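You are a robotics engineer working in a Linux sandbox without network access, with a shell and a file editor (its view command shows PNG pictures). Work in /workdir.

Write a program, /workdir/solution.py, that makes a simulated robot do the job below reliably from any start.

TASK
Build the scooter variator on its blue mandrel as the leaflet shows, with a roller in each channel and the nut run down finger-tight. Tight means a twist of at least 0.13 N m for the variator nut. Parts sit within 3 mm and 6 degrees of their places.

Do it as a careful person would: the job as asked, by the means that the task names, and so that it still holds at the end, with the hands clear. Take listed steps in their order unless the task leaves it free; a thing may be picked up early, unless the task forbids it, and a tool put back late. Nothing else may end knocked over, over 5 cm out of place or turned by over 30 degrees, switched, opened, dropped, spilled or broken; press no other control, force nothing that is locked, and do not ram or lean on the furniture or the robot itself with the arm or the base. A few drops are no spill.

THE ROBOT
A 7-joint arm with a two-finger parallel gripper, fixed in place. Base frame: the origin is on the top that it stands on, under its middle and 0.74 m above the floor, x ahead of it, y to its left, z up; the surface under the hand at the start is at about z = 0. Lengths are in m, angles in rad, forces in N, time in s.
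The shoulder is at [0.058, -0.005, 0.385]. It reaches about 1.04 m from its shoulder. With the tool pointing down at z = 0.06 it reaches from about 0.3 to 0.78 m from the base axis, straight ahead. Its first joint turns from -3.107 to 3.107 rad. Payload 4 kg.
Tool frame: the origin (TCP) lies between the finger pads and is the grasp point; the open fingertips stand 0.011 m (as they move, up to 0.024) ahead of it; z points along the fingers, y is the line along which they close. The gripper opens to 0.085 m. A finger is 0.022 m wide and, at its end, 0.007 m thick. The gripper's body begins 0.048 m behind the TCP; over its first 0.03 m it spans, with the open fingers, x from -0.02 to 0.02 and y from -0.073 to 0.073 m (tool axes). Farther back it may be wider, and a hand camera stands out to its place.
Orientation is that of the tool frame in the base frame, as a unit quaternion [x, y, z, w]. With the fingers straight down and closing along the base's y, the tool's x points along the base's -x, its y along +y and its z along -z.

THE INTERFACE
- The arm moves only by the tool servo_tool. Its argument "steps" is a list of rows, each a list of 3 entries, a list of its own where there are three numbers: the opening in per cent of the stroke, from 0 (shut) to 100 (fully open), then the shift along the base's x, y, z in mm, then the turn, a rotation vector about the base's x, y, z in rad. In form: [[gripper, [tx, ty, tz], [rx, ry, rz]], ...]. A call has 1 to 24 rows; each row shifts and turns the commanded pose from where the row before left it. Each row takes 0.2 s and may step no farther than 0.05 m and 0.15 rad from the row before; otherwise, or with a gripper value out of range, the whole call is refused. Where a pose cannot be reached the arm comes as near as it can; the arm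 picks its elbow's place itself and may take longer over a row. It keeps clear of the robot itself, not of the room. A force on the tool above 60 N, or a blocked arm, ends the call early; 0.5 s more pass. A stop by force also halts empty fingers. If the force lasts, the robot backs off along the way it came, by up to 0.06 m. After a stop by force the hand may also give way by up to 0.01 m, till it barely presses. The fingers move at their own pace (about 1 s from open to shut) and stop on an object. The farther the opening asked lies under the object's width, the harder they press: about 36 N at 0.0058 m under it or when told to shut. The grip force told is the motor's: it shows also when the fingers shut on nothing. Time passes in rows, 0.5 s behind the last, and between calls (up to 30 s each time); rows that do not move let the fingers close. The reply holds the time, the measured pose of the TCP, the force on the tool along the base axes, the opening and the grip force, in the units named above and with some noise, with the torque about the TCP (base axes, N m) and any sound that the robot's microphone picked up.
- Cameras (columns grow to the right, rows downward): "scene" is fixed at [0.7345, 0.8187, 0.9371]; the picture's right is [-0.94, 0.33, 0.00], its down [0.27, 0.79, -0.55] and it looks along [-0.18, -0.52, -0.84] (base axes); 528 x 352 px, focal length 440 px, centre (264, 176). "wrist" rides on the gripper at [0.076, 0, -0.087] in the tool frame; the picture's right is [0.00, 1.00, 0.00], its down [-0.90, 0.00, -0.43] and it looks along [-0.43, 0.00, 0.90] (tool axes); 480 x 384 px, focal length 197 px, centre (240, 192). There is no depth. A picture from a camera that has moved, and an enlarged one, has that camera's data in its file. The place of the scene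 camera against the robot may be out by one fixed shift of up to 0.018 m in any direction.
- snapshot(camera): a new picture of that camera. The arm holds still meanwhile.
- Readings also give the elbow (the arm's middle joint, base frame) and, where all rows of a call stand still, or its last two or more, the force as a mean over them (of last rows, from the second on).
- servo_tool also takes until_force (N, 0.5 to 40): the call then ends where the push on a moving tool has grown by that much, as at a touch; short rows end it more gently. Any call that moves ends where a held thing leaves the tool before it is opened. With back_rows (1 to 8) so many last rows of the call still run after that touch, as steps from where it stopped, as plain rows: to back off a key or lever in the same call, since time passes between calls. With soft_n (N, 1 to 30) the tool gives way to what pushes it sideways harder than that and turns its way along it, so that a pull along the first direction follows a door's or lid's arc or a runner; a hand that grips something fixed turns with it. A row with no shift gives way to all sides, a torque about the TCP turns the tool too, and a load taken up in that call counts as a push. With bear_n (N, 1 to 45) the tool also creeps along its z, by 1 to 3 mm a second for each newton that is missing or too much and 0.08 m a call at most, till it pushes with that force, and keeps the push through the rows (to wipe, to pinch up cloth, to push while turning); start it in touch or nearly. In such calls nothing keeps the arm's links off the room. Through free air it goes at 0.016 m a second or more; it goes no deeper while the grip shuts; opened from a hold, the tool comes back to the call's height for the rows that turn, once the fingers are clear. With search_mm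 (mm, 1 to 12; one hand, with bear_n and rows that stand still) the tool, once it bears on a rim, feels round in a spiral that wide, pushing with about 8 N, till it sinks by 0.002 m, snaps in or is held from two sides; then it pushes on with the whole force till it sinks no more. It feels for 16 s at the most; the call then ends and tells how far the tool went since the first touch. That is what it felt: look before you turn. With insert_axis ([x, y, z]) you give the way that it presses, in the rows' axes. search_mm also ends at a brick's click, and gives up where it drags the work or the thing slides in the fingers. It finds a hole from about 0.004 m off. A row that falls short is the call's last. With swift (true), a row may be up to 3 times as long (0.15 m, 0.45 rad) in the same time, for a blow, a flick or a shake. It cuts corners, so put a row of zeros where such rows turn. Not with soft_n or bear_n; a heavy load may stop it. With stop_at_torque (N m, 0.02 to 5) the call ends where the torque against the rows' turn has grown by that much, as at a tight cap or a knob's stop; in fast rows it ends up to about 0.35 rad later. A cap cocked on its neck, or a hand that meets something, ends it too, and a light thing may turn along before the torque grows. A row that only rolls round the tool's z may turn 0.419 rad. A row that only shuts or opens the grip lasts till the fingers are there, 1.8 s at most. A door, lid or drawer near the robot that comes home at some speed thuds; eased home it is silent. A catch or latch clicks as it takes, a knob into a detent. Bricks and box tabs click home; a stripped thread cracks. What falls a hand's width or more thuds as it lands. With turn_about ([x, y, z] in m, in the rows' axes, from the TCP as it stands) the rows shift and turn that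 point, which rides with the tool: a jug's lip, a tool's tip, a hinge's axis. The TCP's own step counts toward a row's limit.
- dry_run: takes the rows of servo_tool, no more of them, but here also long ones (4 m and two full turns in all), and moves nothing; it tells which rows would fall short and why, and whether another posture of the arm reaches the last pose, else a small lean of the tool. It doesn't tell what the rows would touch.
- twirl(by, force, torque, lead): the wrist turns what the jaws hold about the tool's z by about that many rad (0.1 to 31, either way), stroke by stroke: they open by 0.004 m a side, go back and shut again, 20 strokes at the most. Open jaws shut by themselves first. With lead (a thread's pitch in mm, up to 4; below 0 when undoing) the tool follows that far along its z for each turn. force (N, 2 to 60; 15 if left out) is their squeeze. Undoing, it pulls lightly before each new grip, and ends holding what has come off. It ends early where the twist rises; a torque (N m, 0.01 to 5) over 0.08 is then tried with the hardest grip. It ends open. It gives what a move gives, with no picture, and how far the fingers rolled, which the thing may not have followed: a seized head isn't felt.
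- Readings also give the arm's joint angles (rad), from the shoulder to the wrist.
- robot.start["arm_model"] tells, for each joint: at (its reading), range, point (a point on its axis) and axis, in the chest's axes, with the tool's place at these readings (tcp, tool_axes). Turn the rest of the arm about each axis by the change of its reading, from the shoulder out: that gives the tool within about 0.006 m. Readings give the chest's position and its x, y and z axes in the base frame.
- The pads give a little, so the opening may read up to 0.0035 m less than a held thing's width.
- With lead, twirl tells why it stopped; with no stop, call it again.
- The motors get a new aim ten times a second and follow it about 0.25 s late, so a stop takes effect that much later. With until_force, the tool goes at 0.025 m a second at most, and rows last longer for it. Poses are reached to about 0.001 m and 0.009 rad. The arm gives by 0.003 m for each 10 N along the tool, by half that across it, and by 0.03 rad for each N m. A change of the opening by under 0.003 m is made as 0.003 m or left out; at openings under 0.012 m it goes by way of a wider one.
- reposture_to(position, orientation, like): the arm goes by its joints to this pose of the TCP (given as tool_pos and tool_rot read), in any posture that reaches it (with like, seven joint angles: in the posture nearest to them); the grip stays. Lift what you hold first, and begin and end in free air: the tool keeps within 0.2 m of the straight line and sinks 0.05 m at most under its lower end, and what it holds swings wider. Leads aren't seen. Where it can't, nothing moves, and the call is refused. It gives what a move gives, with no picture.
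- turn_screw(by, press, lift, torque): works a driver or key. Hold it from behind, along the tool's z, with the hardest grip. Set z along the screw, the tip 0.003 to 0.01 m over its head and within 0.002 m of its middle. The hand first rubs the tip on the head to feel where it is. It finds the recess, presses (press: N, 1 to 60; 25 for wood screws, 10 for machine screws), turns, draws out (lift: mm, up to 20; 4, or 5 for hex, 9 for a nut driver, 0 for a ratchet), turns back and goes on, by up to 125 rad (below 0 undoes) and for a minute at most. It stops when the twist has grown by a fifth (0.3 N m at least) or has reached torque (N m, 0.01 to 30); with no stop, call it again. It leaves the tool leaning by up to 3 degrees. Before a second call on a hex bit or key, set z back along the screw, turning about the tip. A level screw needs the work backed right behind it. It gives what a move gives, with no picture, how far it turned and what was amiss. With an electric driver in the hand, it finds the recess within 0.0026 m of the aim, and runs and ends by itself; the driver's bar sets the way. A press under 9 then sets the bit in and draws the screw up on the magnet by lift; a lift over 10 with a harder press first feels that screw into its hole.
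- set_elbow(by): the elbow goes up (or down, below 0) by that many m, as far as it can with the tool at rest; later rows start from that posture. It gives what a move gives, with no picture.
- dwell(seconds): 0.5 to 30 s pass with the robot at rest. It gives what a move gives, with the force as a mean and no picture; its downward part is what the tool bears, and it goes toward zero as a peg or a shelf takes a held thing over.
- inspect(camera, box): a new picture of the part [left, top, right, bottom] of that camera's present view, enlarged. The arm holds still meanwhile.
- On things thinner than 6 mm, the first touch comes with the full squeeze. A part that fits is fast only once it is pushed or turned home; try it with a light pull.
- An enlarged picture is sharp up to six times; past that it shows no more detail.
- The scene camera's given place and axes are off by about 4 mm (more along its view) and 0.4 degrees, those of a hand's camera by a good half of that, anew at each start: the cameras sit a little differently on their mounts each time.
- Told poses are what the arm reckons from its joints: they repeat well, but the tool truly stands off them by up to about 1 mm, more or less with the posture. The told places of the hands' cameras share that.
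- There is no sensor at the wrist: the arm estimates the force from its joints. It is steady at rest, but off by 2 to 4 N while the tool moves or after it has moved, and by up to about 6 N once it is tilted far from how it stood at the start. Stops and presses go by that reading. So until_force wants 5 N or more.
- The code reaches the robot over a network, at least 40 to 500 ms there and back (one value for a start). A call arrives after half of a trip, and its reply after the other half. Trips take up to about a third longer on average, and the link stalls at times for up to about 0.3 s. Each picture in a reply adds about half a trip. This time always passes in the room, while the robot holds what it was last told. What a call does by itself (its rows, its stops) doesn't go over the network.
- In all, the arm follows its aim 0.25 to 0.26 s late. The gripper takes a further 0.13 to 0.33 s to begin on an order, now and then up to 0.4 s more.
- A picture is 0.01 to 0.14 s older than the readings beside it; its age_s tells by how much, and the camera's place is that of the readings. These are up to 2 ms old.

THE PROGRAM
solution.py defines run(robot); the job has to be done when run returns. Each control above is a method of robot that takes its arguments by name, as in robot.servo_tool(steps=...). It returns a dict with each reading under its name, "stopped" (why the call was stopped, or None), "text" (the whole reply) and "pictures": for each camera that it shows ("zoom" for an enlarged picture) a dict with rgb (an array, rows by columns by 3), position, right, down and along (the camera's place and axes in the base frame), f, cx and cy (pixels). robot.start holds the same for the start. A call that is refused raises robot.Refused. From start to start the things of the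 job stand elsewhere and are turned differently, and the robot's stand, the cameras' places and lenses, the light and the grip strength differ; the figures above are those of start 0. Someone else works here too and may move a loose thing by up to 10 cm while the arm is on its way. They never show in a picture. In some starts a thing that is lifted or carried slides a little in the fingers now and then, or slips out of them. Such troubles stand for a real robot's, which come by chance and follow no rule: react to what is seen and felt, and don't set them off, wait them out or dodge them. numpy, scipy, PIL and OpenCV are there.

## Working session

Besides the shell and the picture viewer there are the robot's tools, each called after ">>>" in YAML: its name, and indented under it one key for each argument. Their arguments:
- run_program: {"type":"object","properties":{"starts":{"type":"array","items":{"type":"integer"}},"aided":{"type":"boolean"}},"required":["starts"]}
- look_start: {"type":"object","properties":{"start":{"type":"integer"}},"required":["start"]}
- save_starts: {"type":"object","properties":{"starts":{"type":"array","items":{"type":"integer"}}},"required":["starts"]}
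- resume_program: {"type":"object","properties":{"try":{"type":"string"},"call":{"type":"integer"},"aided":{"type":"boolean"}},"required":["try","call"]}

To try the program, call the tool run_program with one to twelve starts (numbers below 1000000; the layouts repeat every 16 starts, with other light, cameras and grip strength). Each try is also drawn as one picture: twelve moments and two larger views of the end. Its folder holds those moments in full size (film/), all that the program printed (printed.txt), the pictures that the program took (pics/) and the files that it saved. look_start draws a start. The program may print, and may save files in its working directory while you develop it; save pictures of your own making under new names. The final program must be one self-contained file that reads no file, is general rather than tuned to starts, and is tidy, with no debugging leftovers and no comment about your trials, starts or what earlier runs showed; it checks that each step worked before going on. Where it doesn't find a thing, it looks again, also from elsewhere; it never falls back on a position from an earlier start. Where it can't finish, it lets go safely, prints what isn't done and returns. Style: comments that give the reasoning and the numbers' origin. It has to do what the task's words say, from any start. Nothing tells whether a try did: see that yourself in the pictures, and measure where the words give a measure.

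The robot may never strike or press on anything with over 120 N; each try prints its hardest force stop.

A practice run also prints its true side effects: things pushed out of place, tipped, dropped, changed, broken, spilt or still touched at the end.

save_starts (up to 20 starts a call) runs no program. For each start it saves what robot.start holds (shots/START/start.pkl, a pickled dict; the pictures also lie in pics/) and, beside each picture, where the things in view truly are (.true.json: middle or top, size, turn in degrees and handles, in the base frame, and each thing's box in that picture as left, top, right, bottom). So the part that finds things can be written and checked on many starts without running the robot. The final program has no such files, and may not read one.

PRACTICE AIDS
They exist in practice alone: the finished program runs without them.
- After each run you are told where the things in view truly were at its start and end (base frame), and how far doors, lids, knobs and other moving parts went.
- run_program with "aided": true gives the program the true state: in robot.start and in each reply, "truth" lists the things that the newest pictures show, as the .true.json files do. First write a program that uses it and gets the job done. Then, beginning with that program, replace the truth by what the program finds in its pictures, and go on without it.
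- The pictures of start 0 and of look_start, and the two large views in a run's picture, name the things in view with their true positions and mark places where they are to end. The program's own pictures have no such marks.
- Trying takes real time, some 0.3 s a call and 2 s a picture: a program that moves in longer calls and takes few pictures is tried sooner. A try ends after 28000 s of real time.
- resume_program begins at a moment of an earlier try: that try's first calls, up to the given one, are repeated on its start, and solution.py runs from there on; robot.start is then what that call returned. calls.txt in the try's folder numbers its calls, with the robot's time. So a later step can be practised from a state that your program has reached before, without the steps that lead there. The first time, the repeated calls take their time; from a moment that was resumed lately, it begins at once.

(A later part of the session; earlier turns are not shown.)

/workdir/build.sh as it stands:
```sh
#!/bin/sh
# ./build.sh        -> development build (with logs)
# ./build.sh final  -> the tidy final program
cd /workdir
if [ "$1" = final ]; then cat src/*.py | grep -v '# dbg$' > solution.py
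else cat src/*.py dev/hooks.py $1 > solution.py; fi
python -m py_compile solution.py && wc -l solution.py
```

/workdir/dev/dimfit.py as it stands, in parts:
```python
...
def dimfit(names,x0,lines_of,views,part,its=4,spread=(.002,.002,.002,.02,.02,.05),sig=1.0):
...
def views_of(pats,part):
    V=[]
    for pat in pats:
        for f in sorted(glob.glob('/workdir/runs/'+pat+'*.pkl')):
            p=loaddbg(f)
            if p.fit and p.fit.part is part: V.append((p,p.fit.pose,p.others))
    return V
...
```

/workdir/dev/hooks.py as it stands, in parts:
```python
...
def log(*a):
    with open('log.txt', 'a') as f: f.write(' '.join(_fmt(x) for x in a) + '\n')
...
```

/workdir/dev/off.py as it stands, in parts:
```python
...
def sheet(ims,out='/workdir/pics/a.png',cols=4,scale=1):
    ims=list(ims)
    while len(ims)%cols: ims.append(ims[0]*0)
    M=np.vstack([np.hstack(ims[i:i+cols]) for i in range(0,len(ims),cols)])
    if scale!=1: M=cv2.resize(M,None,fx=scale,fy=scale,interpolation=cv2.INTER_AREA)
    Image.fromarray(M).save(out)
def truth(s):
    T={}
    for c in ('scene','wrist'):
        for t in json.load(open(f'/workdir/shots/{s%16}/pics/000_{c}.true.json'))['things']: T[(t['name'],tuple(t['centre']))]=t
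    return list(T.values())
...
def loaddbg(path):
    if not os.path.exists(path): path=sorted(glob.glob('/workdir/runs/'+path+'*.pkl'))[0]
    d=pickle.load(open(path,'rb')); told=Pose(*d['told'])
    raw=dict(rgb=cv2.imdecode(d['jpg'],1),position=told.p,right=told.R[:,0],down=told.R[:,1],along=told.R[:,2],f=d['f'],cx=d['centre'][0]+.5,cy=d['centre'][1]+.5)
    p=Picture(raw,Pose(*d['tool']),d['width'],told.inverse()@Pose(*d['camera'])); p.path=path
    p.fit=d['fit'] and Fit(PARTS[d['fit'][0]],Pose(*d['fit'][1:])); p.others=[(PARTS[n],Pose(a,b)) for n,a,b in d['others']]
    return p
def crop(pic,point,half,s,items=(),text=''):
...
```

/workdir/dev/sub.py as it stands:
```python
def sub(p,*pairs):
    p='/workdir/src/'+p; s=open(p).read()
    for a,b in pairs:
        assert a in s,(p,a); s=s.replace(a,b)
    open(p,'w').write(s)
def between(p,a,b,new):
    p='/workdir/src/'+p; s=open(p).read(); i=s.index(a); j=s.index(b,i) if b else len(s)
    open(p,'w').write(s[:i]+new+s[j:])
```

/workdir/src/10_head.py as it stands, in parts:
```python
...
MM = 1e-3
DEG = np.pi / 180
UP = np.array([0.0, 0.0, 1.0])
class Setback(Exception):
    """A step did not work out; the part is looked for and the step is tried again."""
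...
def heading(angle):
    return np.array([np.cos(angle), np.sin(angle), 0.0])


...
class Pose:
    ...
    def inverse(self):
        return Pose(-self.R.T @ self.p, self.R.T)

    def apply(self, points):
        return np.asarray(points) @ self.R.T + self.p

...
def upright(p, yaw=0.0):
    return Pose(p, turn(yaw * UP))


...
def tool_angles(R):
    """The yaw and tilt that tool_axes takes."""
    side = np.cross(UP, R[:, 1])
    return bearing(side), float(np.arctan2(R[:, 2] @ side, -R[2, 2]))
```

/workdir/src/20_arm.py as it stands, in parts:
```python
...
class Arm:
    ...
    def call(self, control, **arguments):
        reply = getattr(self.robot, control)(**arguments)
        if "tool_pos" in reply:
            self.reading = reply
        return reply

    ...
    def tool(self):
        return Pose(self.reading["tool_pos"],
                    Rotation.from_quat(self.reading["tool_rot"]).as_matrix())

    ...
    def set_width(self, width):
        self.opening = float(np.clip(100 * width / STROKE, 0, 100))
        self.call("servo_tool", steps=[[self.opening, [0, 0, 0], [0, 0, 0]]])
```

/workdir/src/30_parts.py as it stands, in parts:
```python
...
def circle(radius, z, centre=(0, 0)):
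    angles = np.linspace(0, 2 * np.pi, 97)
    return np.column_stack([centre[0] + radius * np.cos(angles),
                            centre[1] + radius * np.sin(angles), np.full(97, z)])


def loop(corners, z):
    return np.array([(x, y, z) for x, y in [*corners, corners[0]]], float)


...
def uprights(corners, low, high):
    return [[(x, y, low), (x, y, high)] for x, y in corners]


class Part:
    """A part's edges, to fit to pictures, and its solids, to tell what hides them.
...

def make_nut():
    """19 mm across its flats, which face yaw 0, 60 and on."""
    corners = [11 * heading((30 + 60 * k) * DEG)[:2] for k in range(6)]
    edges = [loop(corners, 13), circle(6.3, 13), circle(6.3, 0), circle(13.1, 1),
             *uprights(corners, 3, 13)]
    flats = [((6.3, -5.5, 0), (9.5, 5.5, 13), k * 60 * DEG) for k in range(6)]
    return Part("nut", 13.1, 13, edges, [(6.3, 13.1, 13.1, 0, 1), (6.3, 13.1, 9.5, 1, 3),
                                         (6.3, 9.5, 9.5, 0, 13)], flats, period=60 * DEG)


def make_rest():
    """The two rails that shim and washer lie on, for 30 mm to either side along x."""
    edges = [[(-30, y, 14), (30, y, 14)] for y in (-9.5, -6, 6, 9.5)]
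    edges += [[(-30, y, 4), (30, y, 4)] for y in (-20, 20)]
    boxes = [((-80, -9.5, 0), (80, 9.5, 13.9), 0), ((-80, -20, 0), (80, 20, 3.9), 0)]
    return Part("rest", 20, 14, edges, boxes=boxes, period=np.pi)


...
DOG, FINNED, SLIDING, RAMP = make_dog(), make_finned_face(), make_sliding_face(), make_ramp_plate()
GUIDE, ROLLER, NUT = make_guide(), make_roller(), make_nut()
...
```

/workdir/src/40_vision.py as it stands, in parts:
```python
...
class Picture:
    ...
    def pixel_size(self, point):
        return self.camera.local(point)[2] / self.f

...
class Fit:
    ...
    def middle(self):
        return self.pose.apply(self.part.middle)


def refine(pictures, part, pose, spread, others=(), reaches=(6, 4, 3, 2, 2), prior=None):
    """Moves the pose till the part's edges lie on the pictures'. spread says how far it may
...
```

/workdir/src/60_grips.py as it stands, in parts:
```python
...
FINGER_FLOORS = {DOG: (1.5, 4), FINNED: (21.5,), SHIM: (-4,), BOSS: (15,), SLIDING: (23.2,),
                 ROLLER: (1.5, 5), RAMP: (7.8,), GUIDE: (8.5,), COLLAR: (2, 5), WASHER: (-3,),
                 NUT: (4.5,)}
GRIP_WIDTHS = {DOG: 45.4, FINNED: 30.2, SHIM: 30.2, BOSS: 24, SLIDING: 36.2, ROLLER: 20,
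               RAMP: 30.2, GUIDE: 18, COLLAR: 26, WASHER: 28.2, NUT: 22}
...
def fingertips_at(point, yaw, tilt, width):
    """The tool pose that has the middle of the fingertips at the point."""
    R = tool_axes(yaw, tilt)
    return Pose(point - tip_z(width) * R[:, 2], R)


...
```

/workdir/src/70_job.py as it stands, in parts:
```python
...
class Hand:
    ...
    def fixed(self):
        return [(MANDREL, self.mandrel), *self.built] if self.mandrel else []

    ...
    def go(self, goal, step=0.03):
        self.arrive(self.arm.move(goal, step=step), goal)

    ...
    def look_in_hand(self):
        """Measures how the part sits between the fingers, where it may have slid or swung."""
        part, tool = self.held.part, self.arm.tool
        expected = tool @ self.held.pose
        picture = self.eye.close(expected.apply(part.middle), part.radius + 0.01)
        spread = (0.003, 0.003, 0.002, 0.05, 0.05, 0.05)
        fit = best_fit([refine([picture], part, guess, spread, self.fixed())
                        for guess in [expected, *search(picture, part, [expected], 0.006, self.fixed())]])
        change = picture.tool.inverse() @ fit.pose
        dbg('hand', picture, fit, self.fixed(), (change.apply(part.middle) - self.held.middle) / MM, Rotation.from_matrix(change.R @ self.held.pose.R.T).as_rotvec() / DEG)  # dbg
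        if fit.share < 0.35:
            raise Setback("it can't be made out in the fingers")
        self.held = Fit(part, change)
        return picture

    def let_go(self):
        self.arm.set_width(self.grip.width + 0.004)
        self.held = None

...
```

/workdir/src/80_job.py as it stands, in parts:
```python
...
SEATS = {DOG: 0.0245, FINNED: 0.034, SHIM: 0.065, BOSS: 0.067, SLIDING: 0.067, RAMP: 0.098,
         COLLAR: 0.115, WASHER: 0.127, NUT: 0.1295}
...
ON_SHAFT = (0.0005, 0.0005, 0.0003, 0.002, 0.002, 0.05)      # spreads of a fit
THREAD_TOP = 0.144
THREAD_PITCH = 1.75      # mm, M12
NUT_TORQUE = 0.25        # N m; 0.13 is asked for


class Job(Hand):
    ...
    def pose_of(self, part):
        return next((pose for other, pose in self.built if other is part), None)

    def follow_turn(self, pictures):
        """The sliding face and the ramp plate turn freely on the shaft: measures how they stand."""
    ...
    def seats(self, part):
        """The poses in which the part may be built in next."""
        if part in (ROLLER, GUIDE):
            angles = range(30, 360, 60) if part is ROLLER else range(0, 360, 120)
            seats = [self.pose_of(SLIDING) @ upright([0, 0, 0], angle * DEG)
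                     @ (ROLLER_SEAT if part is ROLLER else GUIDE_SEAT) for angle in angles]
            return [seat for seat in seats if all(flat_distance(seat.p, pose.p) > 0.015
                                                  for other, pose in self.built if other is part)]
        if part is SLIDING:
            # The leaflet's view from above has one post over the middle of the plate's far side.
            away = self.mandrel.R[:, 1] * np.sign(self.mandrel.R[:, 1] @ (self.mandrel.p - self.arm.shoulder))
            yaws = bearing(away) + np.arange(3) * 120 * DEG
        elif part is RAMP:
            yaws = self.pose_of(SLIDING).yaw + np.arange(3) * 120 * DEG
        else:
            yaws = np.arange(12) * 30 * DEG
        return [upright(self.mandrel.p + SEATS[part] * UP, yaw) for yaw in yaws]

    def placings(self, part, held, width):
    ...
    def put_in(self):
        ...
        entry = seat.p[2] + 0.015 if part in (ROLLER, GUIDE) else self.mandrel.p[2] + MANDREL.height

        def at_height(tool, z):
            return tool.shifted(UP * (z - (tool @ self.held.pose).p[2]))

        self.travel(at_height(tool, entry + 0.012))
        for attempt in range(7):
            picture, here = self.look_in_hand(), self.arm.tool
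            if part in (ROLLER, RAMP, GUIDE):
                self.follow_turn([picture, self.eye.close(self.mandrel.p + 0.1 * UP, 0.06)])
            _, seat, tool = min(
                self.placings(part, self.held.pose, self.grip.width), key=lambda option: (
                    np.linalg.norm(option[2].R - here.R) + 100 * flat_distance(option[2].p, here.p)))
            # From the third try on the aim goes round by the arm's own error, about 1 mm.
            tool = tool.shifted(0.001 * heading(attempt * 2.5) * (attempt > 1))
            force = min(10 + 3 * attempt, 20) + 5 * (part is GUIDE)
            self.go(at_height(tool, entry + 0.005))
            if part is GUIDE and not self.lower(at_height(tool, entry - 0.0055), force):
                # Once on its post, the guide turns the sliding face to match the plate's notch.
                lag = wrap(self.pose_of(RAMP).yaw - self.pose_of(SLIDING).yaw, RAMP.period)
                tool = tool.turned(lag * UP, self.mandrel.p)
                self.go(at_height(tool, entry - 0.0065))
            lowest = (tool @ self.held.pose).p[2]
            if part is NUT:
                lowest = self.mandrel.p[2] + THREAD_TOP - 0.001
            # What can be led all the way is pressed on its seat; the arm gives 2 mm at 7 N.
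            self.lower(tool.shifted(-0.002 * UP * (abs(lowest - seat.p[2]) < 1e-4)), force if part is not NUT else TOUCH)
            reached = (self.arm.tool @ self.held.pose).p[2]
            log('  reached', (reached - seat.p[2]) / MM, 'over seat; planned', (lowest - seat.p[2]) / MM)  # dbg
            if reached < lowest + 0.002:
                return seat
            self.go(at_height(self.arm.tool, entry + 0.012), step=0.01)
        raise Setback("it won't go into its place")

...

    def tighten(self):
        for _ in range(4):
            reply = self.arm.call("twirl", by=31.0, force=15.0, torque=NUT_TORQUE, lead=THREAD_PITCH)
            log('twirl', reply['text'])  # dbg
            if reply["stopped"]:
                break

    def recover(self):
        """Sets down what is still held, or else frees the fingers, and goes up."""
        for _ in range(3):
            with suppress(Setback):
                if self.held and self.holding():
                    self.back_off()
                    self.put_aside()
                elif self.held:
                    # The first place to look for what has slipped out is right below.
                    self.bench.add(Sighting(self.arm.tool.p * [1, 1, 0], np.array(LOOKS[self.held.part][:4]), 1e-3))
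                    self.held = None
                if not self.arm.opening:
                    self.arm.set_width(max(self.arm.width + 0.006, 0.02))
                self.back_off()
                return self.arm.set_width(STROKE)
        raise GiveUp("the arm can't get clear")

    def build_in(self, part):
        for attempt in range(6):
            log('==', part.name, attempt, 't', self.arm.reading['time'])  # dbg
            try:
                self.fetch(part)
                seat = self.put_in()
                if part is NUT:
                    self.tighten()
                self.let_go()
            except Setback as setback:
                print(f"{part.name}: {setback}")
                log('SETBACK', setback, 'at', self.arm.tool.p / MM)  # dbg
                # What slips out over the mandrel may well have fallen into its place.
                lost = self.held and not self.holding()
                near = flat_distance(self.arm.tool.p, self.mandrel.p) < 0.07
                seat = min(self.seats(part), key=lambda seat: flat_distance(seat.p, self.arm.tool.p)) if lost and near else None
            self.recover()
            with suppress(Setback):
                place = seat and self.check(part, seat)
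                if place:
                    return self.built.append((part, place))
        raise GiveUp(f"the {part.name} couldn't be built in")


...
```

```bash
cd /workdir && ls runs/ | tail -8 && ls runs/017_start*/ | head -60 && grep -v '^  go' runs/017_start*/log.txt | tail -50 | cut -c1-700
```

```text
011_start2
012_start2
013_start2
014_start2
015_start2
016_start1
016_start3
017_start3
calls.txt
d001_mandrel_none.jpg
d001_mandrel_none.pkl
d002_mandrel_mandrel.jpg
d002_mandrel_mandrel.pkl
d003_calib_mandrel.jpg
d003_calib_mandrel.pkl
d004_calib_mandrel.jpg
d004_calib_mandrel.pkl
d005_calib_mandrel.jpg
d005_calib_mandrel.pkl
d006_calib_mandrel.jpg
d006_calib_mandrel.pkl
d007_calib_mandrel.jpg
d007_calib_mandrel.pkl
d008_calib_mandrel.jpg
d008_calib_mandrel.pkl
d009_calib_mandrel.jpg
d009_calib_mandrel.pkl
d010_calib_mandrel.jpg
d010_calib_mandrel.pkl
d011_calib_mandrel.jpg
d011_calib_mandrel.pkl
d012_find_nut.jpg
d012_find_nut.pkl
d013_hover_nut.jpg
d013_hover_nut.pkl
d014_hand_nut.jpg
d014_hand_nut.pkl
d015_hand_nut.jpg
d015_hand_nut.pkl
d016_hand_nut.jpg
d016_hand_nut.pkl
d017_check_nut.jpg
d017_check_nut.pkl
d018_check_nut.jpg
d018_check_nut.pkl
film
film.png
log.txt
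map.png
pics
printed.txt
solution.py
state_00.bin
  lower stopped in row 4: the force on the tool changed by as much a miss [0.22 0.48 20.6] [-0.2, -0.5, -1.1]
  reached 20.6 over seat; planned 17
  d016_hand_nut 0.796 at [632.3 217.7 164.6] [-0.30 -0.00 0.30] [-0.32 -2.1 -0.31]
  lower stopped in row 5: the force on the tool changed by as much a miss [-0.20 -0.40 10.3] [0.8, 1.1, 0.1]
  reached 10.3 over seat; planned 17
twirl time: 243.8
tool_pos: [0.6317, 0.2152, 0.1632]
tool_rot: [-0.091, 0.995, 0.012, 0.036]
ft_force: [-2.0, -1.0, -2.4]
mean force: [-2.11, -0.82, -2.08]
torque: [0.06, -0.52, 0.26]
width: 0.0332
grip_force: 0.0
joint angles: [0.705, 0.976, 0.716, 1.297, -0.696, 1.037, -2.859]
elbow: [0.3321, 0.2221, 0.6171]
chest position: [0.0001, 0.0, 0.3848]
chest axes: [[1.0, 0.0, 0.0], [0.0, 1.0, 0.0], [0.0, 0.0, 1.0]]
fingers rolled: 16.057
strokes: 6
twirl time: 317.2
tool_pos: [0.6315, 0.2154, 0.1609]
tool_rot: [-0.085, 0.996, 0.007, 0.035]
ft_force: [-0.8, -0.4, -0.5]
mean force: [-0.88, -0.64, -0.64]
torque: [-0.02, -0.16, 0.3]
width: 0.0292
grip_force: 0.1
joint angles: [0.714, 0.984, 0.723, 1.292, -0.691, 1.038, -2.882]
elbow: [0.3308, 0.2261, 0.6141]
chest position: [0.0001, 0.0, 0.3848]
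chest axes: [[1.0, 0.0, 0.0], [0.0, 1.0, 0.0], [0.0, 0.0, 1.0]]
fingers rolled: 15.708
strokes: 6
twirl time: 356.4
tool_pos: [0.6308, 0.2165, 0.1609]
tool_rot: [0.855, -0.518, 0.026, -0.023]
ft_force: [-0.8, 1.8, -1.2]
mean force: [-0.75, 1.86, -1.19]
torque: [-0.34, -0.44, 0.19]
width: 0.0292
grip_force: 0.0
joint angles: [0.515, 0.908, 0.29, 1.276, -0.271, 0.927, -1.272]
elbow: [0.3529, 0.1589, 0.6421]
chest position: [0.0001, 0.0, 0.3848]
chest axes: [[1.0, 0.0, 0.0], [0.0, 1.0, 0.0], [0.0, 0.0, 1.0]]
fingers rolled: 5.166
strokes: 4
stopped: the twist at the wrist rose to the torque asked for
  d017_check_nut 0.954 at [633.3 216.8 135.4] [0.51 0.53 3.0] 59.6
  d018_check_nut 0.942 at [632.5 216.7 135.0] [-0.21 0.36 2.7] -0.472
```

```bash
cd /workdir && cat dev/off.py dev/dimfit.py dev/sub.py mont.py
```

```text
"offline helpers"
import sys,glob,json,os,time
src=''.join(open(f).read() for f in sorted(glob.glob('/workdir/src/*.py')))
exec(compile(src,'solution','exec'))
from PIL import Image
np.set_printoptions(precision=4,suppress=True,linewidth=200)
NOM=Pose(CAMERA_AT,np.column_stack([[0,1,0],[-np.cos(CAMERA_DIP),0,-np.sin(CAMERA_DIP)],[-np.sin(CAMERA_DIP),0,np.cos(CAMERA_DIP)]]))
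def loadpic(path,width=0.085,mount=Pose(np.zeros(3))):
    path=path.replace('.png','')
    j=json.load(open(path+'.json')); d={k:(np.array(v) if isinstance(v,list) else v) for k,v in j.items()}
    d['rgb']=np.array(Image.open(path+'.png').convert('RGB'))
    cam=Pose(d['position'],np.column_stack([d['right'],d['down'],d['along']]))
    p=Picture(d,cam@NOM.inverse(),width,mount); p.path=path; return p
def overlay(pic,part,pose,others=(),s=1,text=''):
    im=cv2.resize(pic.rgb.astype(np.uint8),None,fx=s,fy=s,interpolation=cv2.INTER_CUBIC)
    if pose is not None:
        P,T=visible_edges(pic,part,pose,others)
        if len(P):
            px,n=edge_normals(pic,pose,P,T); o,su=match_edges(pic,px,n,3)
            for u,a,b in zip((px+0.5)*s-0.5,o,su):
                cv2.circle(im,(int(round(u[0])),int(round(u[1]))),1 if s>1 else 0,(0,255,0) if b>0.5 and abs(a)<1.6 else (255,0,255),-1)
    cv2.putText(im,text,(3,14),0,0.5,(255,255,255),1)
    return im
def sheet(ims,out='/workdir/pics/a.png',cols=4,scale=1):
    ims=list(ims)
    while len(ims)%cols: ims.append(ims[0]*0)
    M=np.vstack([np.hstack(ims[i:i+cols]) for i in range(0,len(ims),cols)])
    if scale!=1: M=cv2.resize(M,None,fx=scale,fy=scale,interpolation=cv2.INTER_AREA)
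    Image.fromarray(M).save(out)
def truth(s):
    T={}
    for c in ('scene','wrist'):
        for t in json.load(open(f'/workdir/shots/{s%16}/pics/000_{c}.true.json'))['things']: T[(t['name'],tuple(t['centre']))]=t
    return list(T.values())
import pickle
PARTS={p.name:p for p in (MANDREL,REST,*LOOKS)}
def loaddbg(path):
    if not os.path.exists(path): path=sorted(glob.glob('/workdir/runs/'+path+'*.pkl'))[0]
    d=pickle.load(open(path,'rb')); told=Pose(*d['told'])
    raw=dict(rgb=cv2.imdecode(d['jpg'],1),position=told.p,right=told.R[:,0],down=told.R[:,1],along=told.R[:,2],f=d['f'],cx=d['centre'][0]+.5,cy=d['centre'][1]+.5)
    p=Picture(raw,Pose(*d['tool']),d['width'],told.inverse()@Pose(*d['camera'])); p.path=path
    p.fit=d['fit'] and Fit(PARTS[d['fit'][0]],Pose(*d['fit'][1:])); p.others=[(PARTS[n],Pose(a,b)) for n,a,b in d['others']]
    return p
def crop(pic,point,half,s,items=(),text=''):
    "enlarged crop round a 3D point with (part,pose) edges drawn"
    c=pic.project(point); A=np.array([[s,0,half*s-c[0]*s],[0,s,half*s-c[1]*s]])
    im=cv2.warpAffine(pic.rgb.astype(np.uint8),A,(int(2*half*s),)*2,flags=cv2.INTER_CUBIC)
    for k,(part,pose) in enumerate(items):
        P=pose.apply(visible_edges(pic,part,pose)[0]) if isinstance(part,Part) else pose.apply(part)
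        for u in (pic.project(P)-c+half)*s: cv2.circle(im,(int(round(u[0])),int(round(u[1]))),1,[(0,255,0),(0,255,255),(255,0,255)][k%3],-1)
    cv2.putText(im,text,(3,14),0,0.5,(255,255,255),1)
    return im
"fit free dimensions of a line drawing to debug pictures"
from off import *
def dimfit(names,x0,lines_of,views,part,its=4,spread=(.002,.002,.002,.02,.02,.05),sig=1.0):
    # views: (picture,pose,others); lines_of(x)->list of polylines (mm)
    x=np.array(x0,float)
    def pts(x,N):
        P=[];T=[]
        for l,n in zip(lines_of(x),N):
            l=np.asarray(l,float); t=(np.arange(n)+.5)/n*(len(l)-1); i=t.astype(int); f=(t-i)[:,None]
            P.append((l[i]*(1-f)+l[i+1]*f)*MM); T.append(unit(l[i+1]-l[i]))
        return np.vstack(P),np.vstack(T)
    N=[max(int(np.linalg.norm(np.diff(np.asarray(l,float),axis=0),axis=1).sum()/.5),2) for l in lines_of(x)]
    poses=[v[1] for v in views]
    for it in range(its):
        P,T=pts(x,N); dP=[(pts(x+.01*np.eye(len(x))[k],N)[0]-P)/.01 for k in range(len(x))]
        n=len(x); H=np.zeros((n+6*len(views),)*2); g=np.zeros(len(H)); rs=[]
        for v,(p,p0,others) in enumerate(views):
            pose=poses[v]; eye=pose.local(p.camera.p); tw=unit(eye-P)
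            keep=p.shows(pose.apply(P))&(part.distance(P[:,None]+tw[:,None]*np.geomspace(.0015,.15,28)[:,None]).min(1)>-.0001)&(np.abs((tw*T).sum(1))<.97)
            for o,w in others: keep&=o.distance(w.local(pose.apply(P[:,None]+tw[:,None]*np.arange(1,140,1.5)[:,None]*MM))).min(1)>.0002
            px,nn=edge_normals(p,pose,P[keep],T[keep]); o,su=match_edges(p,px,nn,4 if it<2 else 2.5)
            J=np.zeros((len(o),len(H))); W=pose.apply(P[keep])
            for k in range(n): J[:,k]=((p.project(pose.apply(P[keep]+dP[k][keep]*.01))-px)*nn).sum(1)/.01
            for k in range(3):
                e=np.eye(3)[k]; J[:,n+6*v+k]=((p.project(W+e*1e-5)-px)*nn).sum(1)/1e-5; J[:,n+6*v+3+k]=((p.project(W+np.cross(e*1e-4,W-pose.p))-px)*nn).sum(1)/1e-4
            w=su/(1+(o/1.)**2); H+=J.T@(J*w[:,None]); g+=J.T@(w*o); rs.append(np.abs(o[su>.5]))
            i=np.arange(6)+n+6*v; H[i,i]+=1/np.array(spread)**2; g[i]+=np.r_[p0.p-pose.p,Rotation.from_matrix(p0.R@pose.R.T).as_rotvec()]/np.array(spread)**2
        i=np.arange(n); H[i,i]+=1/sig**2; g[i]+=(np.array(x0)-x)/sig**2
        st=np.linalg.solve(H,g); x+=st[:n]
        poses=[q.turned(st[n+6*v+3:n+6*v+6],q.p).shifted(st[n+6*v:n+6*v+3]) for v,q in enumerate(poses)]
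    sd=np.sqrt(np.diag(np.linalg.inv(H)))[:n]
    print(' '.join(f'{a}={b:.2f}({c:.2f})' for a,b,c in zip(names.split(),x,sd)),'med',np.median(np.concatenate(rs)).round(2))
    return x,poses
def views_of(pats,part):
    V=[]
    for pat in pats:
        for f in sorted(glob.glob('/workdir/runs/'+pat+'*.pkl')):
            p=loaddbg(f)
            if p.fit and p.fit.part is part: V.append((p,p.fit.pose,p.others))
    return V
if __name__=='__main__':
    V=views_of(['011_start[12]/d*_sliding'],SLIDING)
    for f in glob.glob('/workdir/runs/011_start[12]/d*check_roller.pkl'):
        p=loaddbg(f); o=[o for o in p.others if o[0] is not SLIDING]
        V.append((p,refine([p],SLIDING,[w for q,w in p.others if q is SLIDING][0],(.001,.001,.001,.005,.005,.1),o).pose,o))
    def L(x):
        ri,hw,rt,ht,zt,ro,rimi,rimz,hub,hubz,bush,bore,ra,rb,rz=x
        post=[(ri,-hw),(ro,-hw),(ro,hw),(ri,hw)]
        return [circle(58.2,rimz),circle(rimi,rimz),circle(hub,hubz),circle(bush,hubz),circle(bore,hubz),*around([[(y,20,rz),(y,53,rz)] for y in (-rb,-ra,ra,rb)],6),*around(uprights(post,27,38.5),3),*around([loop([(rt,-ht),(ro,-ht),(ro,ht),(rt,ht)],zt)],3)]
    S=Part('s',58,42,[circle(1,1)],[(12.2,18.1,18.1,0,32),(55.2,58.2,58.2,10,26)],[((47,-2.4,10),(58,2.4,40),k*120*DEG) for k in range(3)])
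    dimfit('ri hw rt ht zt ro rimi rimz hub hubz bush bore ra rb rz',[46.9,2.5,48.1,1.3,42,58,55.2,26,18.1,32,14,12.2,8.8,10.3,21.7],L,V,S,spread=(.002,.002,.0003,.01,.01,.05))
    V=[v for v in views_of(['011_start1/d*find_slide','011_start1/d*hover_slide','011_start1/d*check_slide'],GUIDE)]
    def L(x):
        hy,sy,sx,fb,fy,sb,so,hz,top,fr=x
        head=[(fr,sy),(fr,hy),(-7,hy),(-7,-hy),(fr,-hy),(fr,-sy),(sx,-sy),(sx,sy)]
        foot=[(fr,sy),(fr,fy),(fb,fy),(fb,-fy),(fr,-fy),(fr,-sy)]; sole=[(fr,sy),(fr,so),(sb,so),(sb,-so),(fr,-so),(fr,-sy),(sx,-sy),(sx,sy)]
        seg=lambda l:[l[i:i+2] for i in range(len(l)-1)]
        return [*seg(loop(head,top)),*seg(loop(sole,0)),*seg([(a,b,hz) for a,b in [(fr,fy),*head[1:5],foot[4]]]),*uprights(head,hz,top),*uprights(foot,2.7,hz)]
    print(len(V)); dimfit('hy sy sx fb fy sb so hz top fr',[9,2.85,-.3,-5,6.15,-3.9,5,7,16,7],L,V,GUIDE,spread=(.002,.002,.0005,.01,.01,.05))
    V=views_of(['011_start1/d*_ramp'],RAMP)
    def L(x):
        r,rz,nb,nw,hub,top,bore,hz,flat=x
        rim=[r*heading(a*DEG)+rz*UP for a in np.linspace(7.2,112.8,40)]
        return [circle(hub,top),circle(bore,top),circle(hub,hz),circle(flat,rz),*around([rim,[(53.6,-nw,rz),(nb,-nw,rz)],[(nb,-nw,rz),(nb,nw,rz)],[(nb,nw,rz),(53.6,nw,rz)]],3)]
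    dimfit('r rz nb nw hub top bore hz flat',[54.2,2.8,42,6.45,15.1,17,8.2,6.6,38.4],L,V,RAMP,spread=(.002,.002,.0003,.01,.01,.05))
def sub(p,*pairs):
    p='/workdir/src/'+p; s=open(p).read()
    for a,b in pairs:
        assert a in s,(p,a); s=s.replace(a,b)
    open(p,'w').write(s)
def between(p,a,b,new):
    p='/workdir/src/'+p; s=open(p).read(); i=s.index(a); j=s.index(b,i) if b else len(s)
    open(p,'w').write(s[:i]+new+s[j:])
import sys
from PIL import Image, ImageDraw
def mont(files,out,cols=3,scale=1.0,label=True):
    ims=[Image.open(f).convert('RGB') for f in files]
    w=int(max(i.size[0] for i in ims)*scale);h=int(max(i.size[1] for i in ims)*scale)
    rows=(len(ims)+cols-1)//cols
    M=Image.new('RGB',(w*cols,h*rows))
    for k,(i,f) in enumerate(zip(ims,files)):
        i=i.resize((int(i.size[0]*scale),int(i.size[1]*scale)),Image.LANCZOS)
        if label: ImageDraw.Draw(i).text((2,2),f.split('/')[-1][:-4],fill=(0,255,0))
        M.paste(i,((k%cols)*w,(k//cols)*h))
    M.save(out)
if __name__=='__main__':
    mont(sys.argv[4:],sys.argv[1],int(sys.argv[2]),float(sys.argv[3]))
```

```bash
cd /workdir && cat > dev/t_nut.py <<'E'
from off import *
ims=[]
for f in sorted(glob.glob('/workdir/runs/01[167]_start*/d*_nut.pkl')):
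    p=loaddbg(f); print(f,p.pixel_size(p.fit.middle)/MM)
    if len(ims)<12: ims.append(crop(p,p.fit.middle,0.02/p.pixel_size(p.fit.middle),200/(0.02/p.pixel_size(p.fit.middle)),[],f[14:-4])[:399,:399])
sheet(ims,cols=4)
E
cd dev && python t_nut.py
```

```text
/workdir/runs/011_start1/d117_find_nut.pkl 0.27359138150554774
/workdir/runs/011_start1/d118_find_nut.pkl 0.2819742777036875
/workdir/runs/011_start1/d119_find_nut.pkl 0.28179203125966684
/workdir/runs/011_start1/d120_find_nut.pkl 0.27364917723408116
/workdir/runs/016_start1/d011_find_nut.pkl 0.2733410895931069
/workdir/runs/016_start1/d012_hover_nut.pkl 0.1647507171032576
/workdir/runs/016_start1/d013_find_nut.pkl 0.27418974777186694
/workdir/runs/016_start1/d014_hover_nut.pkl 0.16431828778151475
/workdir/runs/016_start1/d015_find_nut.pkl 0.2738342192904397
/workdir/runs/016_start1/d016_hover_nut.pkl 0.1463616811958399
/workdir/runs/016_start1/d017_find_nut.pkl 0.2740501560810915
/workdir/runs/016_start1/d018_hover_nut.pkl 0.1643251952136618
/workdir/runs/016_start1/d019_find_nut.pkl 0.27376794971266144
/workdir/runs/016_start1/d020_hover_nut.pkl 0.14540376853903583
/workdir/runs/016_start1/d021_find_nut.pkl 0.2735604691981685
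/workdir/runs/016_start3/d012_find_nut.pkl 0.2764616921333043
/workdir/runs/016_start3/d013_hover_nut.pkl 0.14969007932792538
/workdir/runs/016_start3/d014_find_nut.pkl 0.2763882343683866
/workdir/runs/016_start3/d015_hover_nut.pkl 0.1492858751288444
/workdir/runs/016_start3/d016_find_nut.pkl 0.2757804766369662
/workdir/runs/016_start3/d017_hover_nut.pkl 0.15028586062030302
/workdir/runs/016_start3/d018_find_nut.pkl 0.2763622604014432
/workdir/runs/016_start3/d019_hover_nut.pkl 0.1487262298448583
/workdir/runs/016_start3/d020_find_nut.pkl 0.2763637214873371
/workdir/runs/016_start3/d021_hover_nut.pkl 0.14971386195992614
/workdir/runs/016_start3/d022_find_nut.pkl 0.27651466323699425
/workdir/runs/016_start3/d023_hover_nut.pkl 0.1489468853988826
/workdir/runs/017_start3/d012_find_nut.pkl 0.2766790193334186
/workdir/runs/017_start3/d013_hover_nut.pkl 0.14900369019036114
/workdir/runs/017_start3/d014_hand_nut.pkl 0.12910988810313836
/workdir/runs/017_start3/d015_hand_nut.pkl 0.12838053285403314
/workdir/runs/017_start3/d016_hand_nut.pkl 0.1287618735983132
/workdir/runs/017_start3/d017_check_nut.pkl 0.1809422574122873
/workdir/runs/017_start3/d018_check_nut.pkl 0.20469485036621748
```

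View /workdir/pics/a.png

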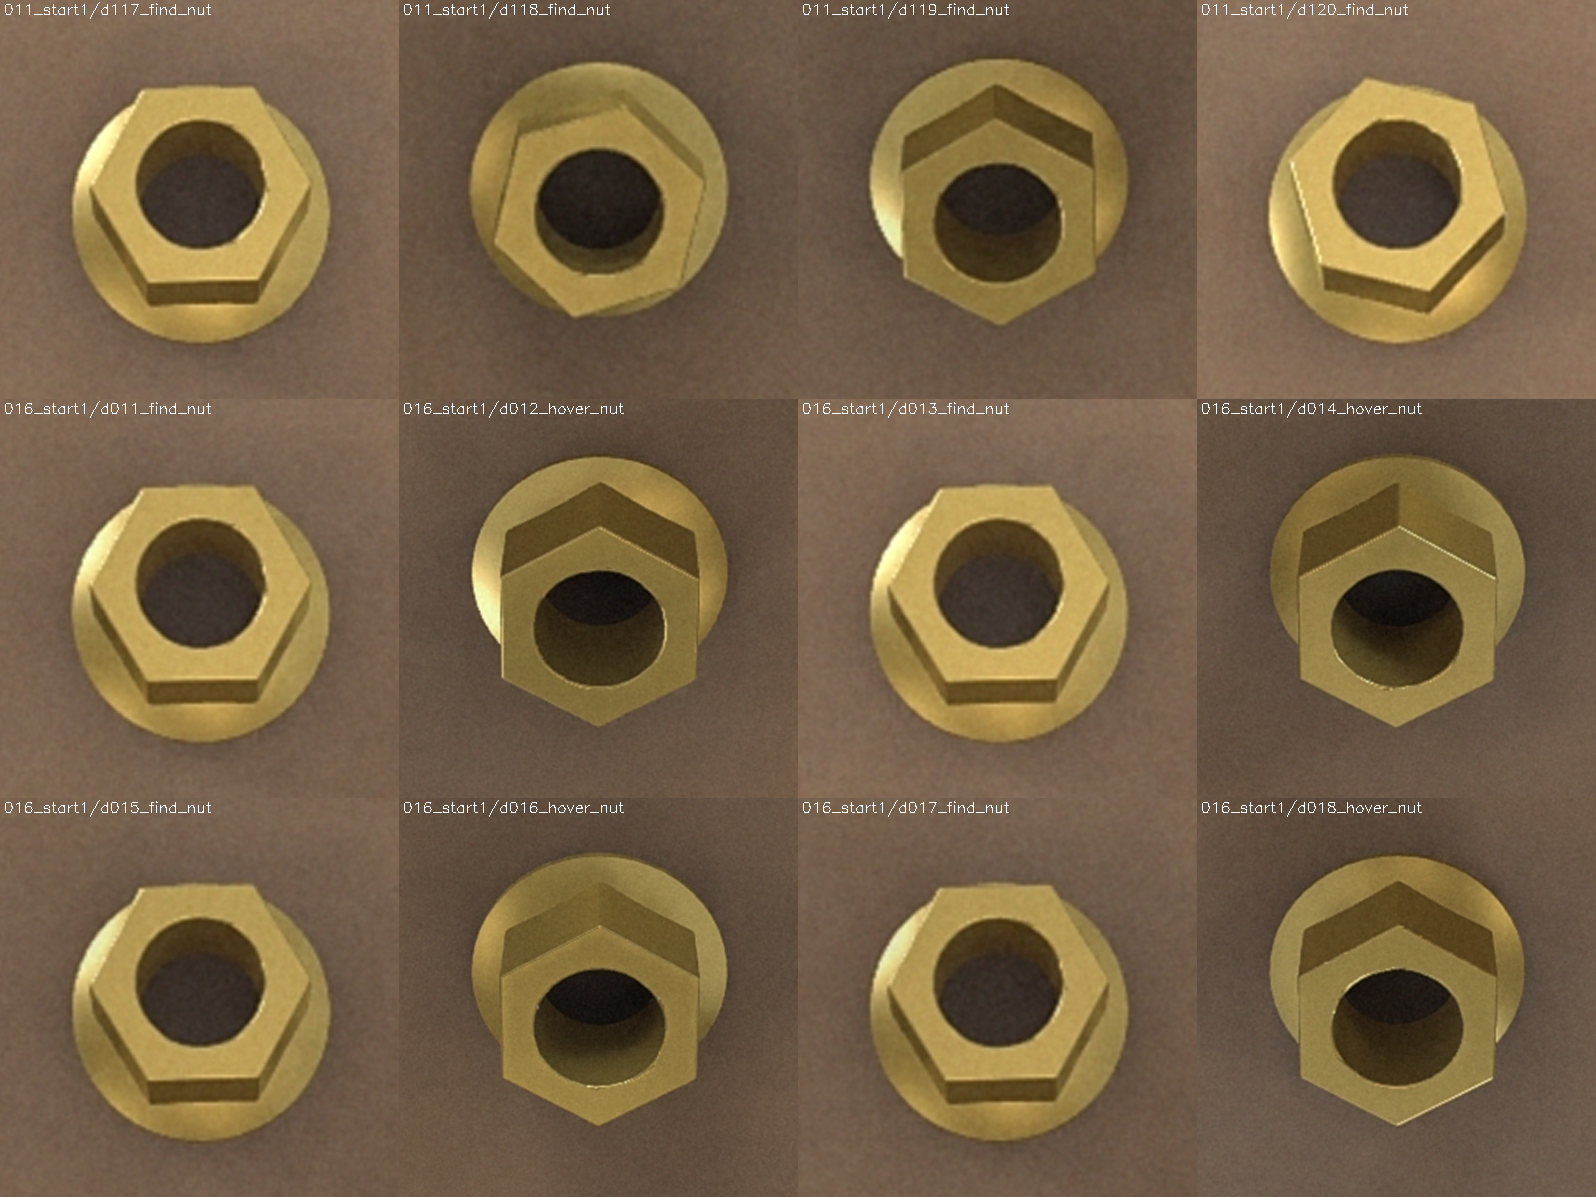

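```bash
cd /workdir/dev && cat > t_nut2.py <<'E'
from dimfit import *
V=views_of(['011_start1/d*_nut','016_start[13]/d*_nut','017_start3/d01[23]*_nut'],NUT)
def L(x):
    c,top,bore,fr,fz,lz,b0=x
    corners=[c*heading((30+60*k)*DEG)[:2] for k in range(6)]
    seg=lambda l:[l[i:i+2] for i in range(len(l)-1)]
    return [*seg(loop(corners,top)),circle(bore,top),circle(b0,0),circle(fr,fz),*uprights(corners,lz+1,top),*seg(loop(corners,lz))]
x,poses=dimfit('c top bore fr fz lz b0',[11,13,6.3,13.1,1,3,6.3],L,V,NUT,spread=(.002,.002,.0002,.005,.005,.05),its=6)
ims=[]
for f in sorted(glob.glob('/workdir/runs/017_start*/d*_nut.pkl')):
    p=loaddbg(f); ims.append(crop(p,p.fit.middle,0.02/p.pixel_size(p.fit.middle),200/(0.02/p.pixel_size(p.fit.middle)),[(NUT,p.fit.pose)],f[14:-4])[:399,:399])
sheet(ims,cols=4)
E
python t_nut2.py
```

```text
c=10.87(0.01) top=13.35(0.07) bore=6.34(0.01) fr=13.05(0.01) fz=1.43(0.07) lz=2.66(0.07) b0=6.44(0.02) med 0.18
```

View /workdir/pics/a.png

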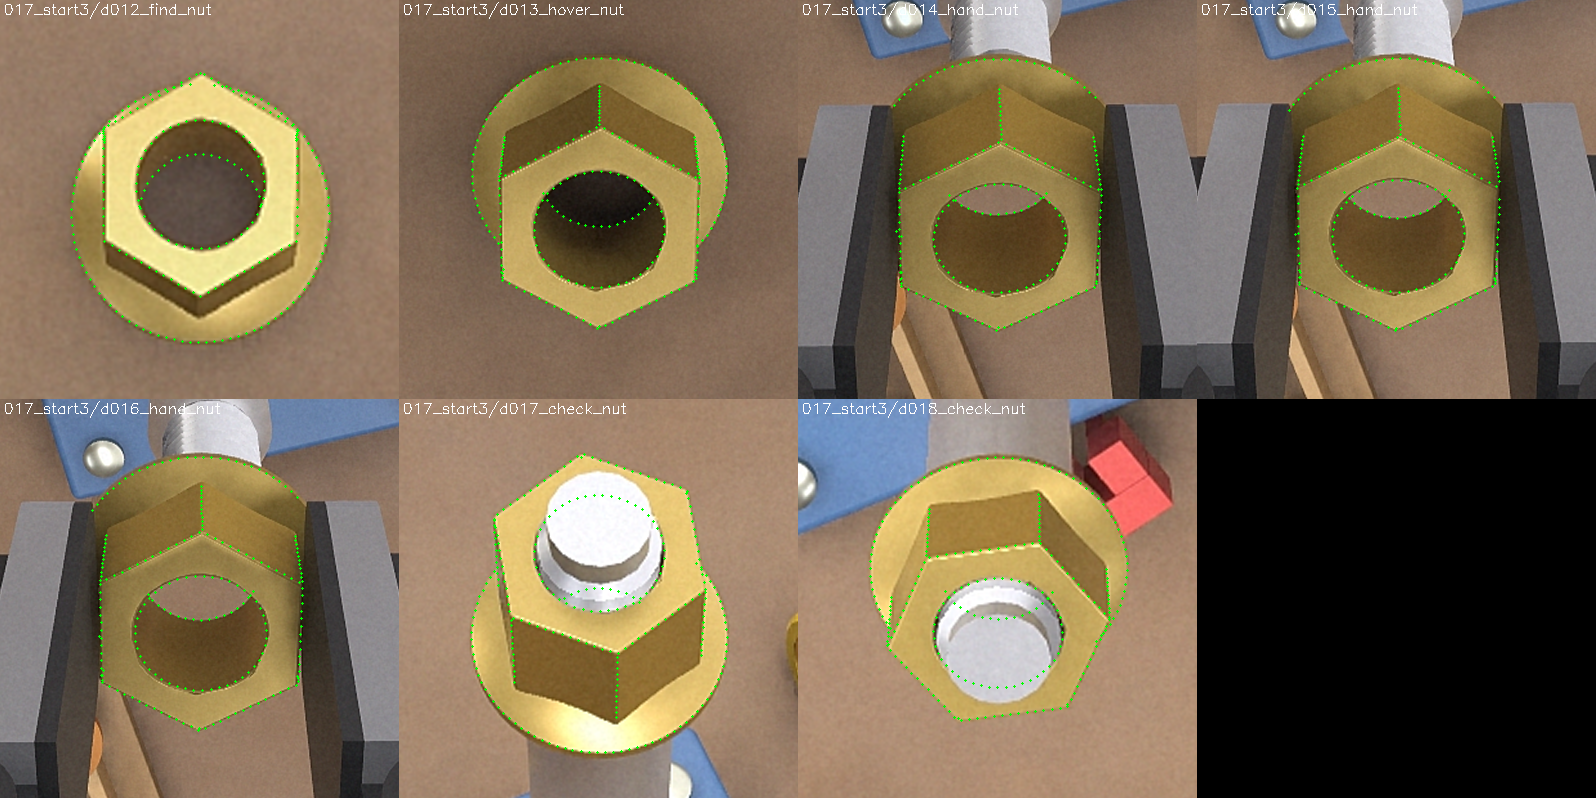

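```bash
cd /workdir/dev && cat > t_nut2.py <<'E'
from dimfit import *
for t in truth(1):
    if 'nut' in t['name'] or 'washer' in t['name'] or 'collar' in t['name']: print(t)
V=views_of(['011_start1/d*_nut','016_start[13]/d*_nut','017_start3/d01[23]*_nut'],NUT)
H=views_of(['017_start3/d01[456]*_nut'],NUT)
def L(x):
    c,top,bore,fr,fz,lz,b0=x
    corners=[c*heading((30+60*k)*DEG)[:2] for k in range(6)]
    seg=lambda l:[l[i:i+2] for i in range(len(l)-1)]
    return [*seg(loop(corners,top)),circle(bore,top),circle(b0,0),circle(fr,fz),*uprights(corners,lz+1,top),*seg(loop(corners,lz))]
x,poses=dimfit('c top bore fr fz lz b0',[11,13,6.5,13.1,1,3,6.5],L,H,NUT,spread=(.002,.002,.002,.03,.03,.05),its=6)
for (p,q,_),r in zip(H,poses): print((r.p-q.p)/MM,r.p/MM,r.R[:,2]/DEG, q.R[:,2]/DEG)
x,poses=dimfit('c top bore fr fz lz b0',[11,13,6.5,13.1,1,3,6.5],L,H+V,NUT,spread=(.002,.002,.001,.03,.03,.05),its=6)
for (p,q,_),r in zip(H+V[:8],poses): print((r.p-q.p)/MM,r.p/MM,r.R[:,2]/DEG, q.R[:,2]/DEG)
E
python t_nut2.py; grep -E "mount|hand_nut|lower|reached" ../runs/017_start3/log.txt | cut -c1-200
```

```text
{'name': 'spacer collar', 'centre': [0.333, 0.069, 0.006], 'size': [0.026, 0.026, 0.012], 'yaw': 176.0, 'tilt': 0, 'foot_top_z': [0.0, 0.012], 'box': [121, 65, 137, 80]}
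c=10.96(0.09) top=12.83(0.22) bore=6.53(0.05) fr=13.37(0.14) fz=1.47(0.28) lz=2.27(0.21) b0=6.36(0.12) med 0.35
[0.1322 0.018  0.2266] [632.2047 216.2507 159.6747] [ 0.0473 -0.4399 57.2941] [ 0.3735 -0.5986 57.2914]
[-0.1772 -0.0863 -0.3293] [631.5308 217.0298 159.4906] [ 1.7504  1.4998 57.2494] [ 2.0793  1.3416 57.2423]
[0.0504 0.0472 0.0819] [632.1543 217.669  158.2093] [ 1.1144  1.0251 57.2758] [ 1.4728  0.9914 57.2683]
c=10.88(0.01) top=12.97(0.06) bore=6.36(0.01) fr=13.05(0.01) fz=1.20(0.06) lz=2.43(0.06) b0=6.38(0.02) med 0.2
[0.583  0.3084 0.9146] [632.6556 216.5411 160.3627] [ 0.3286 -0.3371 57.2938] [ 0.3735 -0.5986 57.2914]
[0.3933 0.2818 0.5463] [632.1013 217.3979 160.3662] [ 1.8294  1.3456 57.2508] [ 2.0793  1.3416 57.2423]
[0.5522 0.3712 0.9195] [632.6561 217.9929 159.0469] [ 1.1982  0.8772 57.2765] [ 1.4728  0.9914 57.2683]
[-0.051  -0.0444 -0.0353] [674.4404 362.112   -0.4454] [ 0.1423  0.288  57.2949] [ 0.0167  0.0861 57.2957]
[ 0.004  -0.0692 -0.7223] [674.5428 361.6637  -1.035 ] [-0.3427 -0.2853 57.294 ] [ 0.0522 -0.0934 57.2957]
[ 0.0699 -0.1369  0.2052] [674.2751 361.399   -0.2264] [-0.0874  0.2552 57.2951] [ 0.0005 -0.0049 57.2958]
[-0.0716 -0.0319  0.0077] [674.5327 361.939   -0.3227] [ 0.2364  0.3829 57.294 ] [ 0.0204  0.1385 57.2956]
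[-0.094  -0.0638  0.1545] [674.5171 361.8271  -0.194 ] [ 0.1644  0.1709 57.2953] [ 0.0052  0.032  57.2958]
[ 0.2679 -0.436   0.9018] [674.6183 361.8066   0.7358] [-0.1407  0.2918 57.2949] [ 0.004   0.0695 57.2957]
[-0.1018 -0.0676  0.2027] [673.9958 361.3995  -0.0946] [ 0.1305  0.1493 57.2954] [-0.0192  0.0471 57.2958]
[-0.2649  0.3933  0.8596] [673.7453 361.6798   0.8469] [ 0.3282  0.1088 57.2947] [ 0.103   0.1951 57.2954]
mount [0.10 0.31 -4.3] [0.00 2.4 0.17] mandrel [632.7 216.3 -0.16] 45.1 9
  lower  miss [-0.41 -0.15 -0.68] [-0.3, 1.4, -1.4]
  d014_hand_nut 0.837 at [632.1 216.2 165.9] [-0.77 0.48 -0.11] [0.64 0.01 0.74]
  lower stopped in row 4: the force on the tool changed by as much a miss [-0.05 -0.05 19.6] [-0.3, 0.4, -0.5]
  reached 19.6 over seat; planned 17
  d015_hand_nut 0.771 at [631.9 217.3 166.3] [0.26 0.08 -0.72] [-0.32 -2.4 0.09]
  lower stopped in row 4: the force on the tool changed by as much a miss [0.22 0.48 20.6] [-0.2, -0.5, -1.1]
  reached 20.6 over seat; planned 17
  d016_hand_nut 0.796 at [632.3 217.7 164.6] [-0.30 -0.00 0.30] [-0.32 -2.1 -0.31]
  lower stopped in row 5: the force on the tool changed by as much a miss [-0.20 -0.40 10.3] [0.8, 1.1, 0.1]
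  reached 10.3 over seat; planned 17
```

```bash
cd /workdir/dev && cat > ed.py <<'E'
from sub import *
between('30_parts.py','def make_nut():','def make_rest():','''def make_nut():
    """19 mm across its flats, which face yaw 0, 60 and on."""
    corners = [10.9 * heading((30 + 60 * k) * DEG)[:2] for k in range(6)]
    edges = [loop(corners, 13), loop(corners, 2.45), circle(6.38, 13), circle(6.38, 0),
             circle(13.05, 1.2), *uprights(corners, 3, 13)]
    rings = [(6.38, 13.05, 13.05, 0, 1.2), (6.38, 13.05, 9.4, 1.2, 2.4), (6.38, 9.4, 9.4, 0, 13)]
    flats = [((6.38, -5.45, 0), (9.44, 5.45, 13), k * 60 * DEG) for k in range(6)]
    return Part("nut", 13.1, 13, edges, rings, flats, period=60 * DEG)


''')
sub('70_job.py',('''        change = picture.tool.inverse() @ fit.pose
''','''        if abs(fit.middle[2] - expected.apply(part.middle)[2]) < 0.0015:
            # One picture tells distance poorly; unless the part has slid, its height is known.
            fit = refine([picture], part, fit.pose, (0.003, 0.003, 0.0001, 0.05, 0.05, 0.05),
                         self.fixed(), reaches=(3, 2, 2), prior=expected)
        change = picture.tool.inverse() @ fit.pose
'''))
sub('80_job.py',
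('''THREAD_TOP = 0.144
THREAD_PITCH = 1.75      # mm, M12
NUT_TORQUE = 0.25        # N m; 0.13 is asked for
''','''THREAD_START = 0.1365    # the nut slides on as far as this before it has to be turned
THREAD_PITCH = 1.25      # mm; from the turns that it takes to the washer
NUT_TORQUE = 0.25        # N m; about twice the 0.13 that is asked for
'''),
('''        return [upright(self.mandrel.p + SEATS[part] * UP, yaw) for yaw in yaws]
''','''        # Washer and nut have only 1 mm of play, about the arm's own error. So the shaft's place is
        # taken from the ramp plate, as last seen from where the hand is now.
        axis = (self.pose_of(RAMP) or self.mandrel).p
        return [upright([*axis[:2], self.mandrel.p[2] + SEATS[part]], yaw) for yaw in yaws]
'''),
('''            if part in (ROLLER, RAMP, GUIDE):
                self.follow_turn(''','''            if self.pose_of(SLIDING):
                self.follow_turn('''),
('''            lowest = (tool @ self.held.pose).p[2]
            if part is NUT:
                lowest = self.mandrel.p[2] + THREAD_TOP - 0.001
''','''            lowest = (tool @ self.held.pose).p[2]
            if part is NUT:
                lowest = self.mandrel.p[2] + THREAD_START + 0.002
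'''),
('''                if part is NUT:
                    self.tighten()
                self.let_go()
''','''                self.let_go()
                if part is NUT:
                    self.tighten(seat)
'''))
between('80_job.py','    def tighten(self):','    def recover(self):','''    def tighten(self, seat):
        """Runs the nut down till the twist has risen to the torque in two goes in a row."""
        width, underside, tight = GRIP_WIDTHS[NUT] * MM + 0.008, self.mandrel.p[2] + THREAD_START, 0
        self.arm.set_width(width)
        for _ in range(8):
            tips = np.array([*seat.p[:2], max(underside, seat.p[2]) + FINGER_FLOORS[NUT][0] * MM])
            self.go(fingertips_at(tips, tool_angles(self.arm.tool.R)[0], 0.0, width), step=0.005)
            reply = self.arm.call("twirl", by=15.0, force=15.0, torque=NUT_TORQUE, lead=THREAD_PITCH)
            log('twirl', reply['text'].replace('\\n', ' | '))  # dbg
            underside -= reply["fingers rolled"] / (2 * np.pi) * THREAD_PITCH * MM
            tight = tight + 1 if "torque asked" in (reply["stopped"] or "") else 0
            if tight == 2:
                return
        raise Setback("it doesn't get tight")

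''')
E
python ed.py && cd .. && ./build.sh
```

```text
1828 solution.py
```

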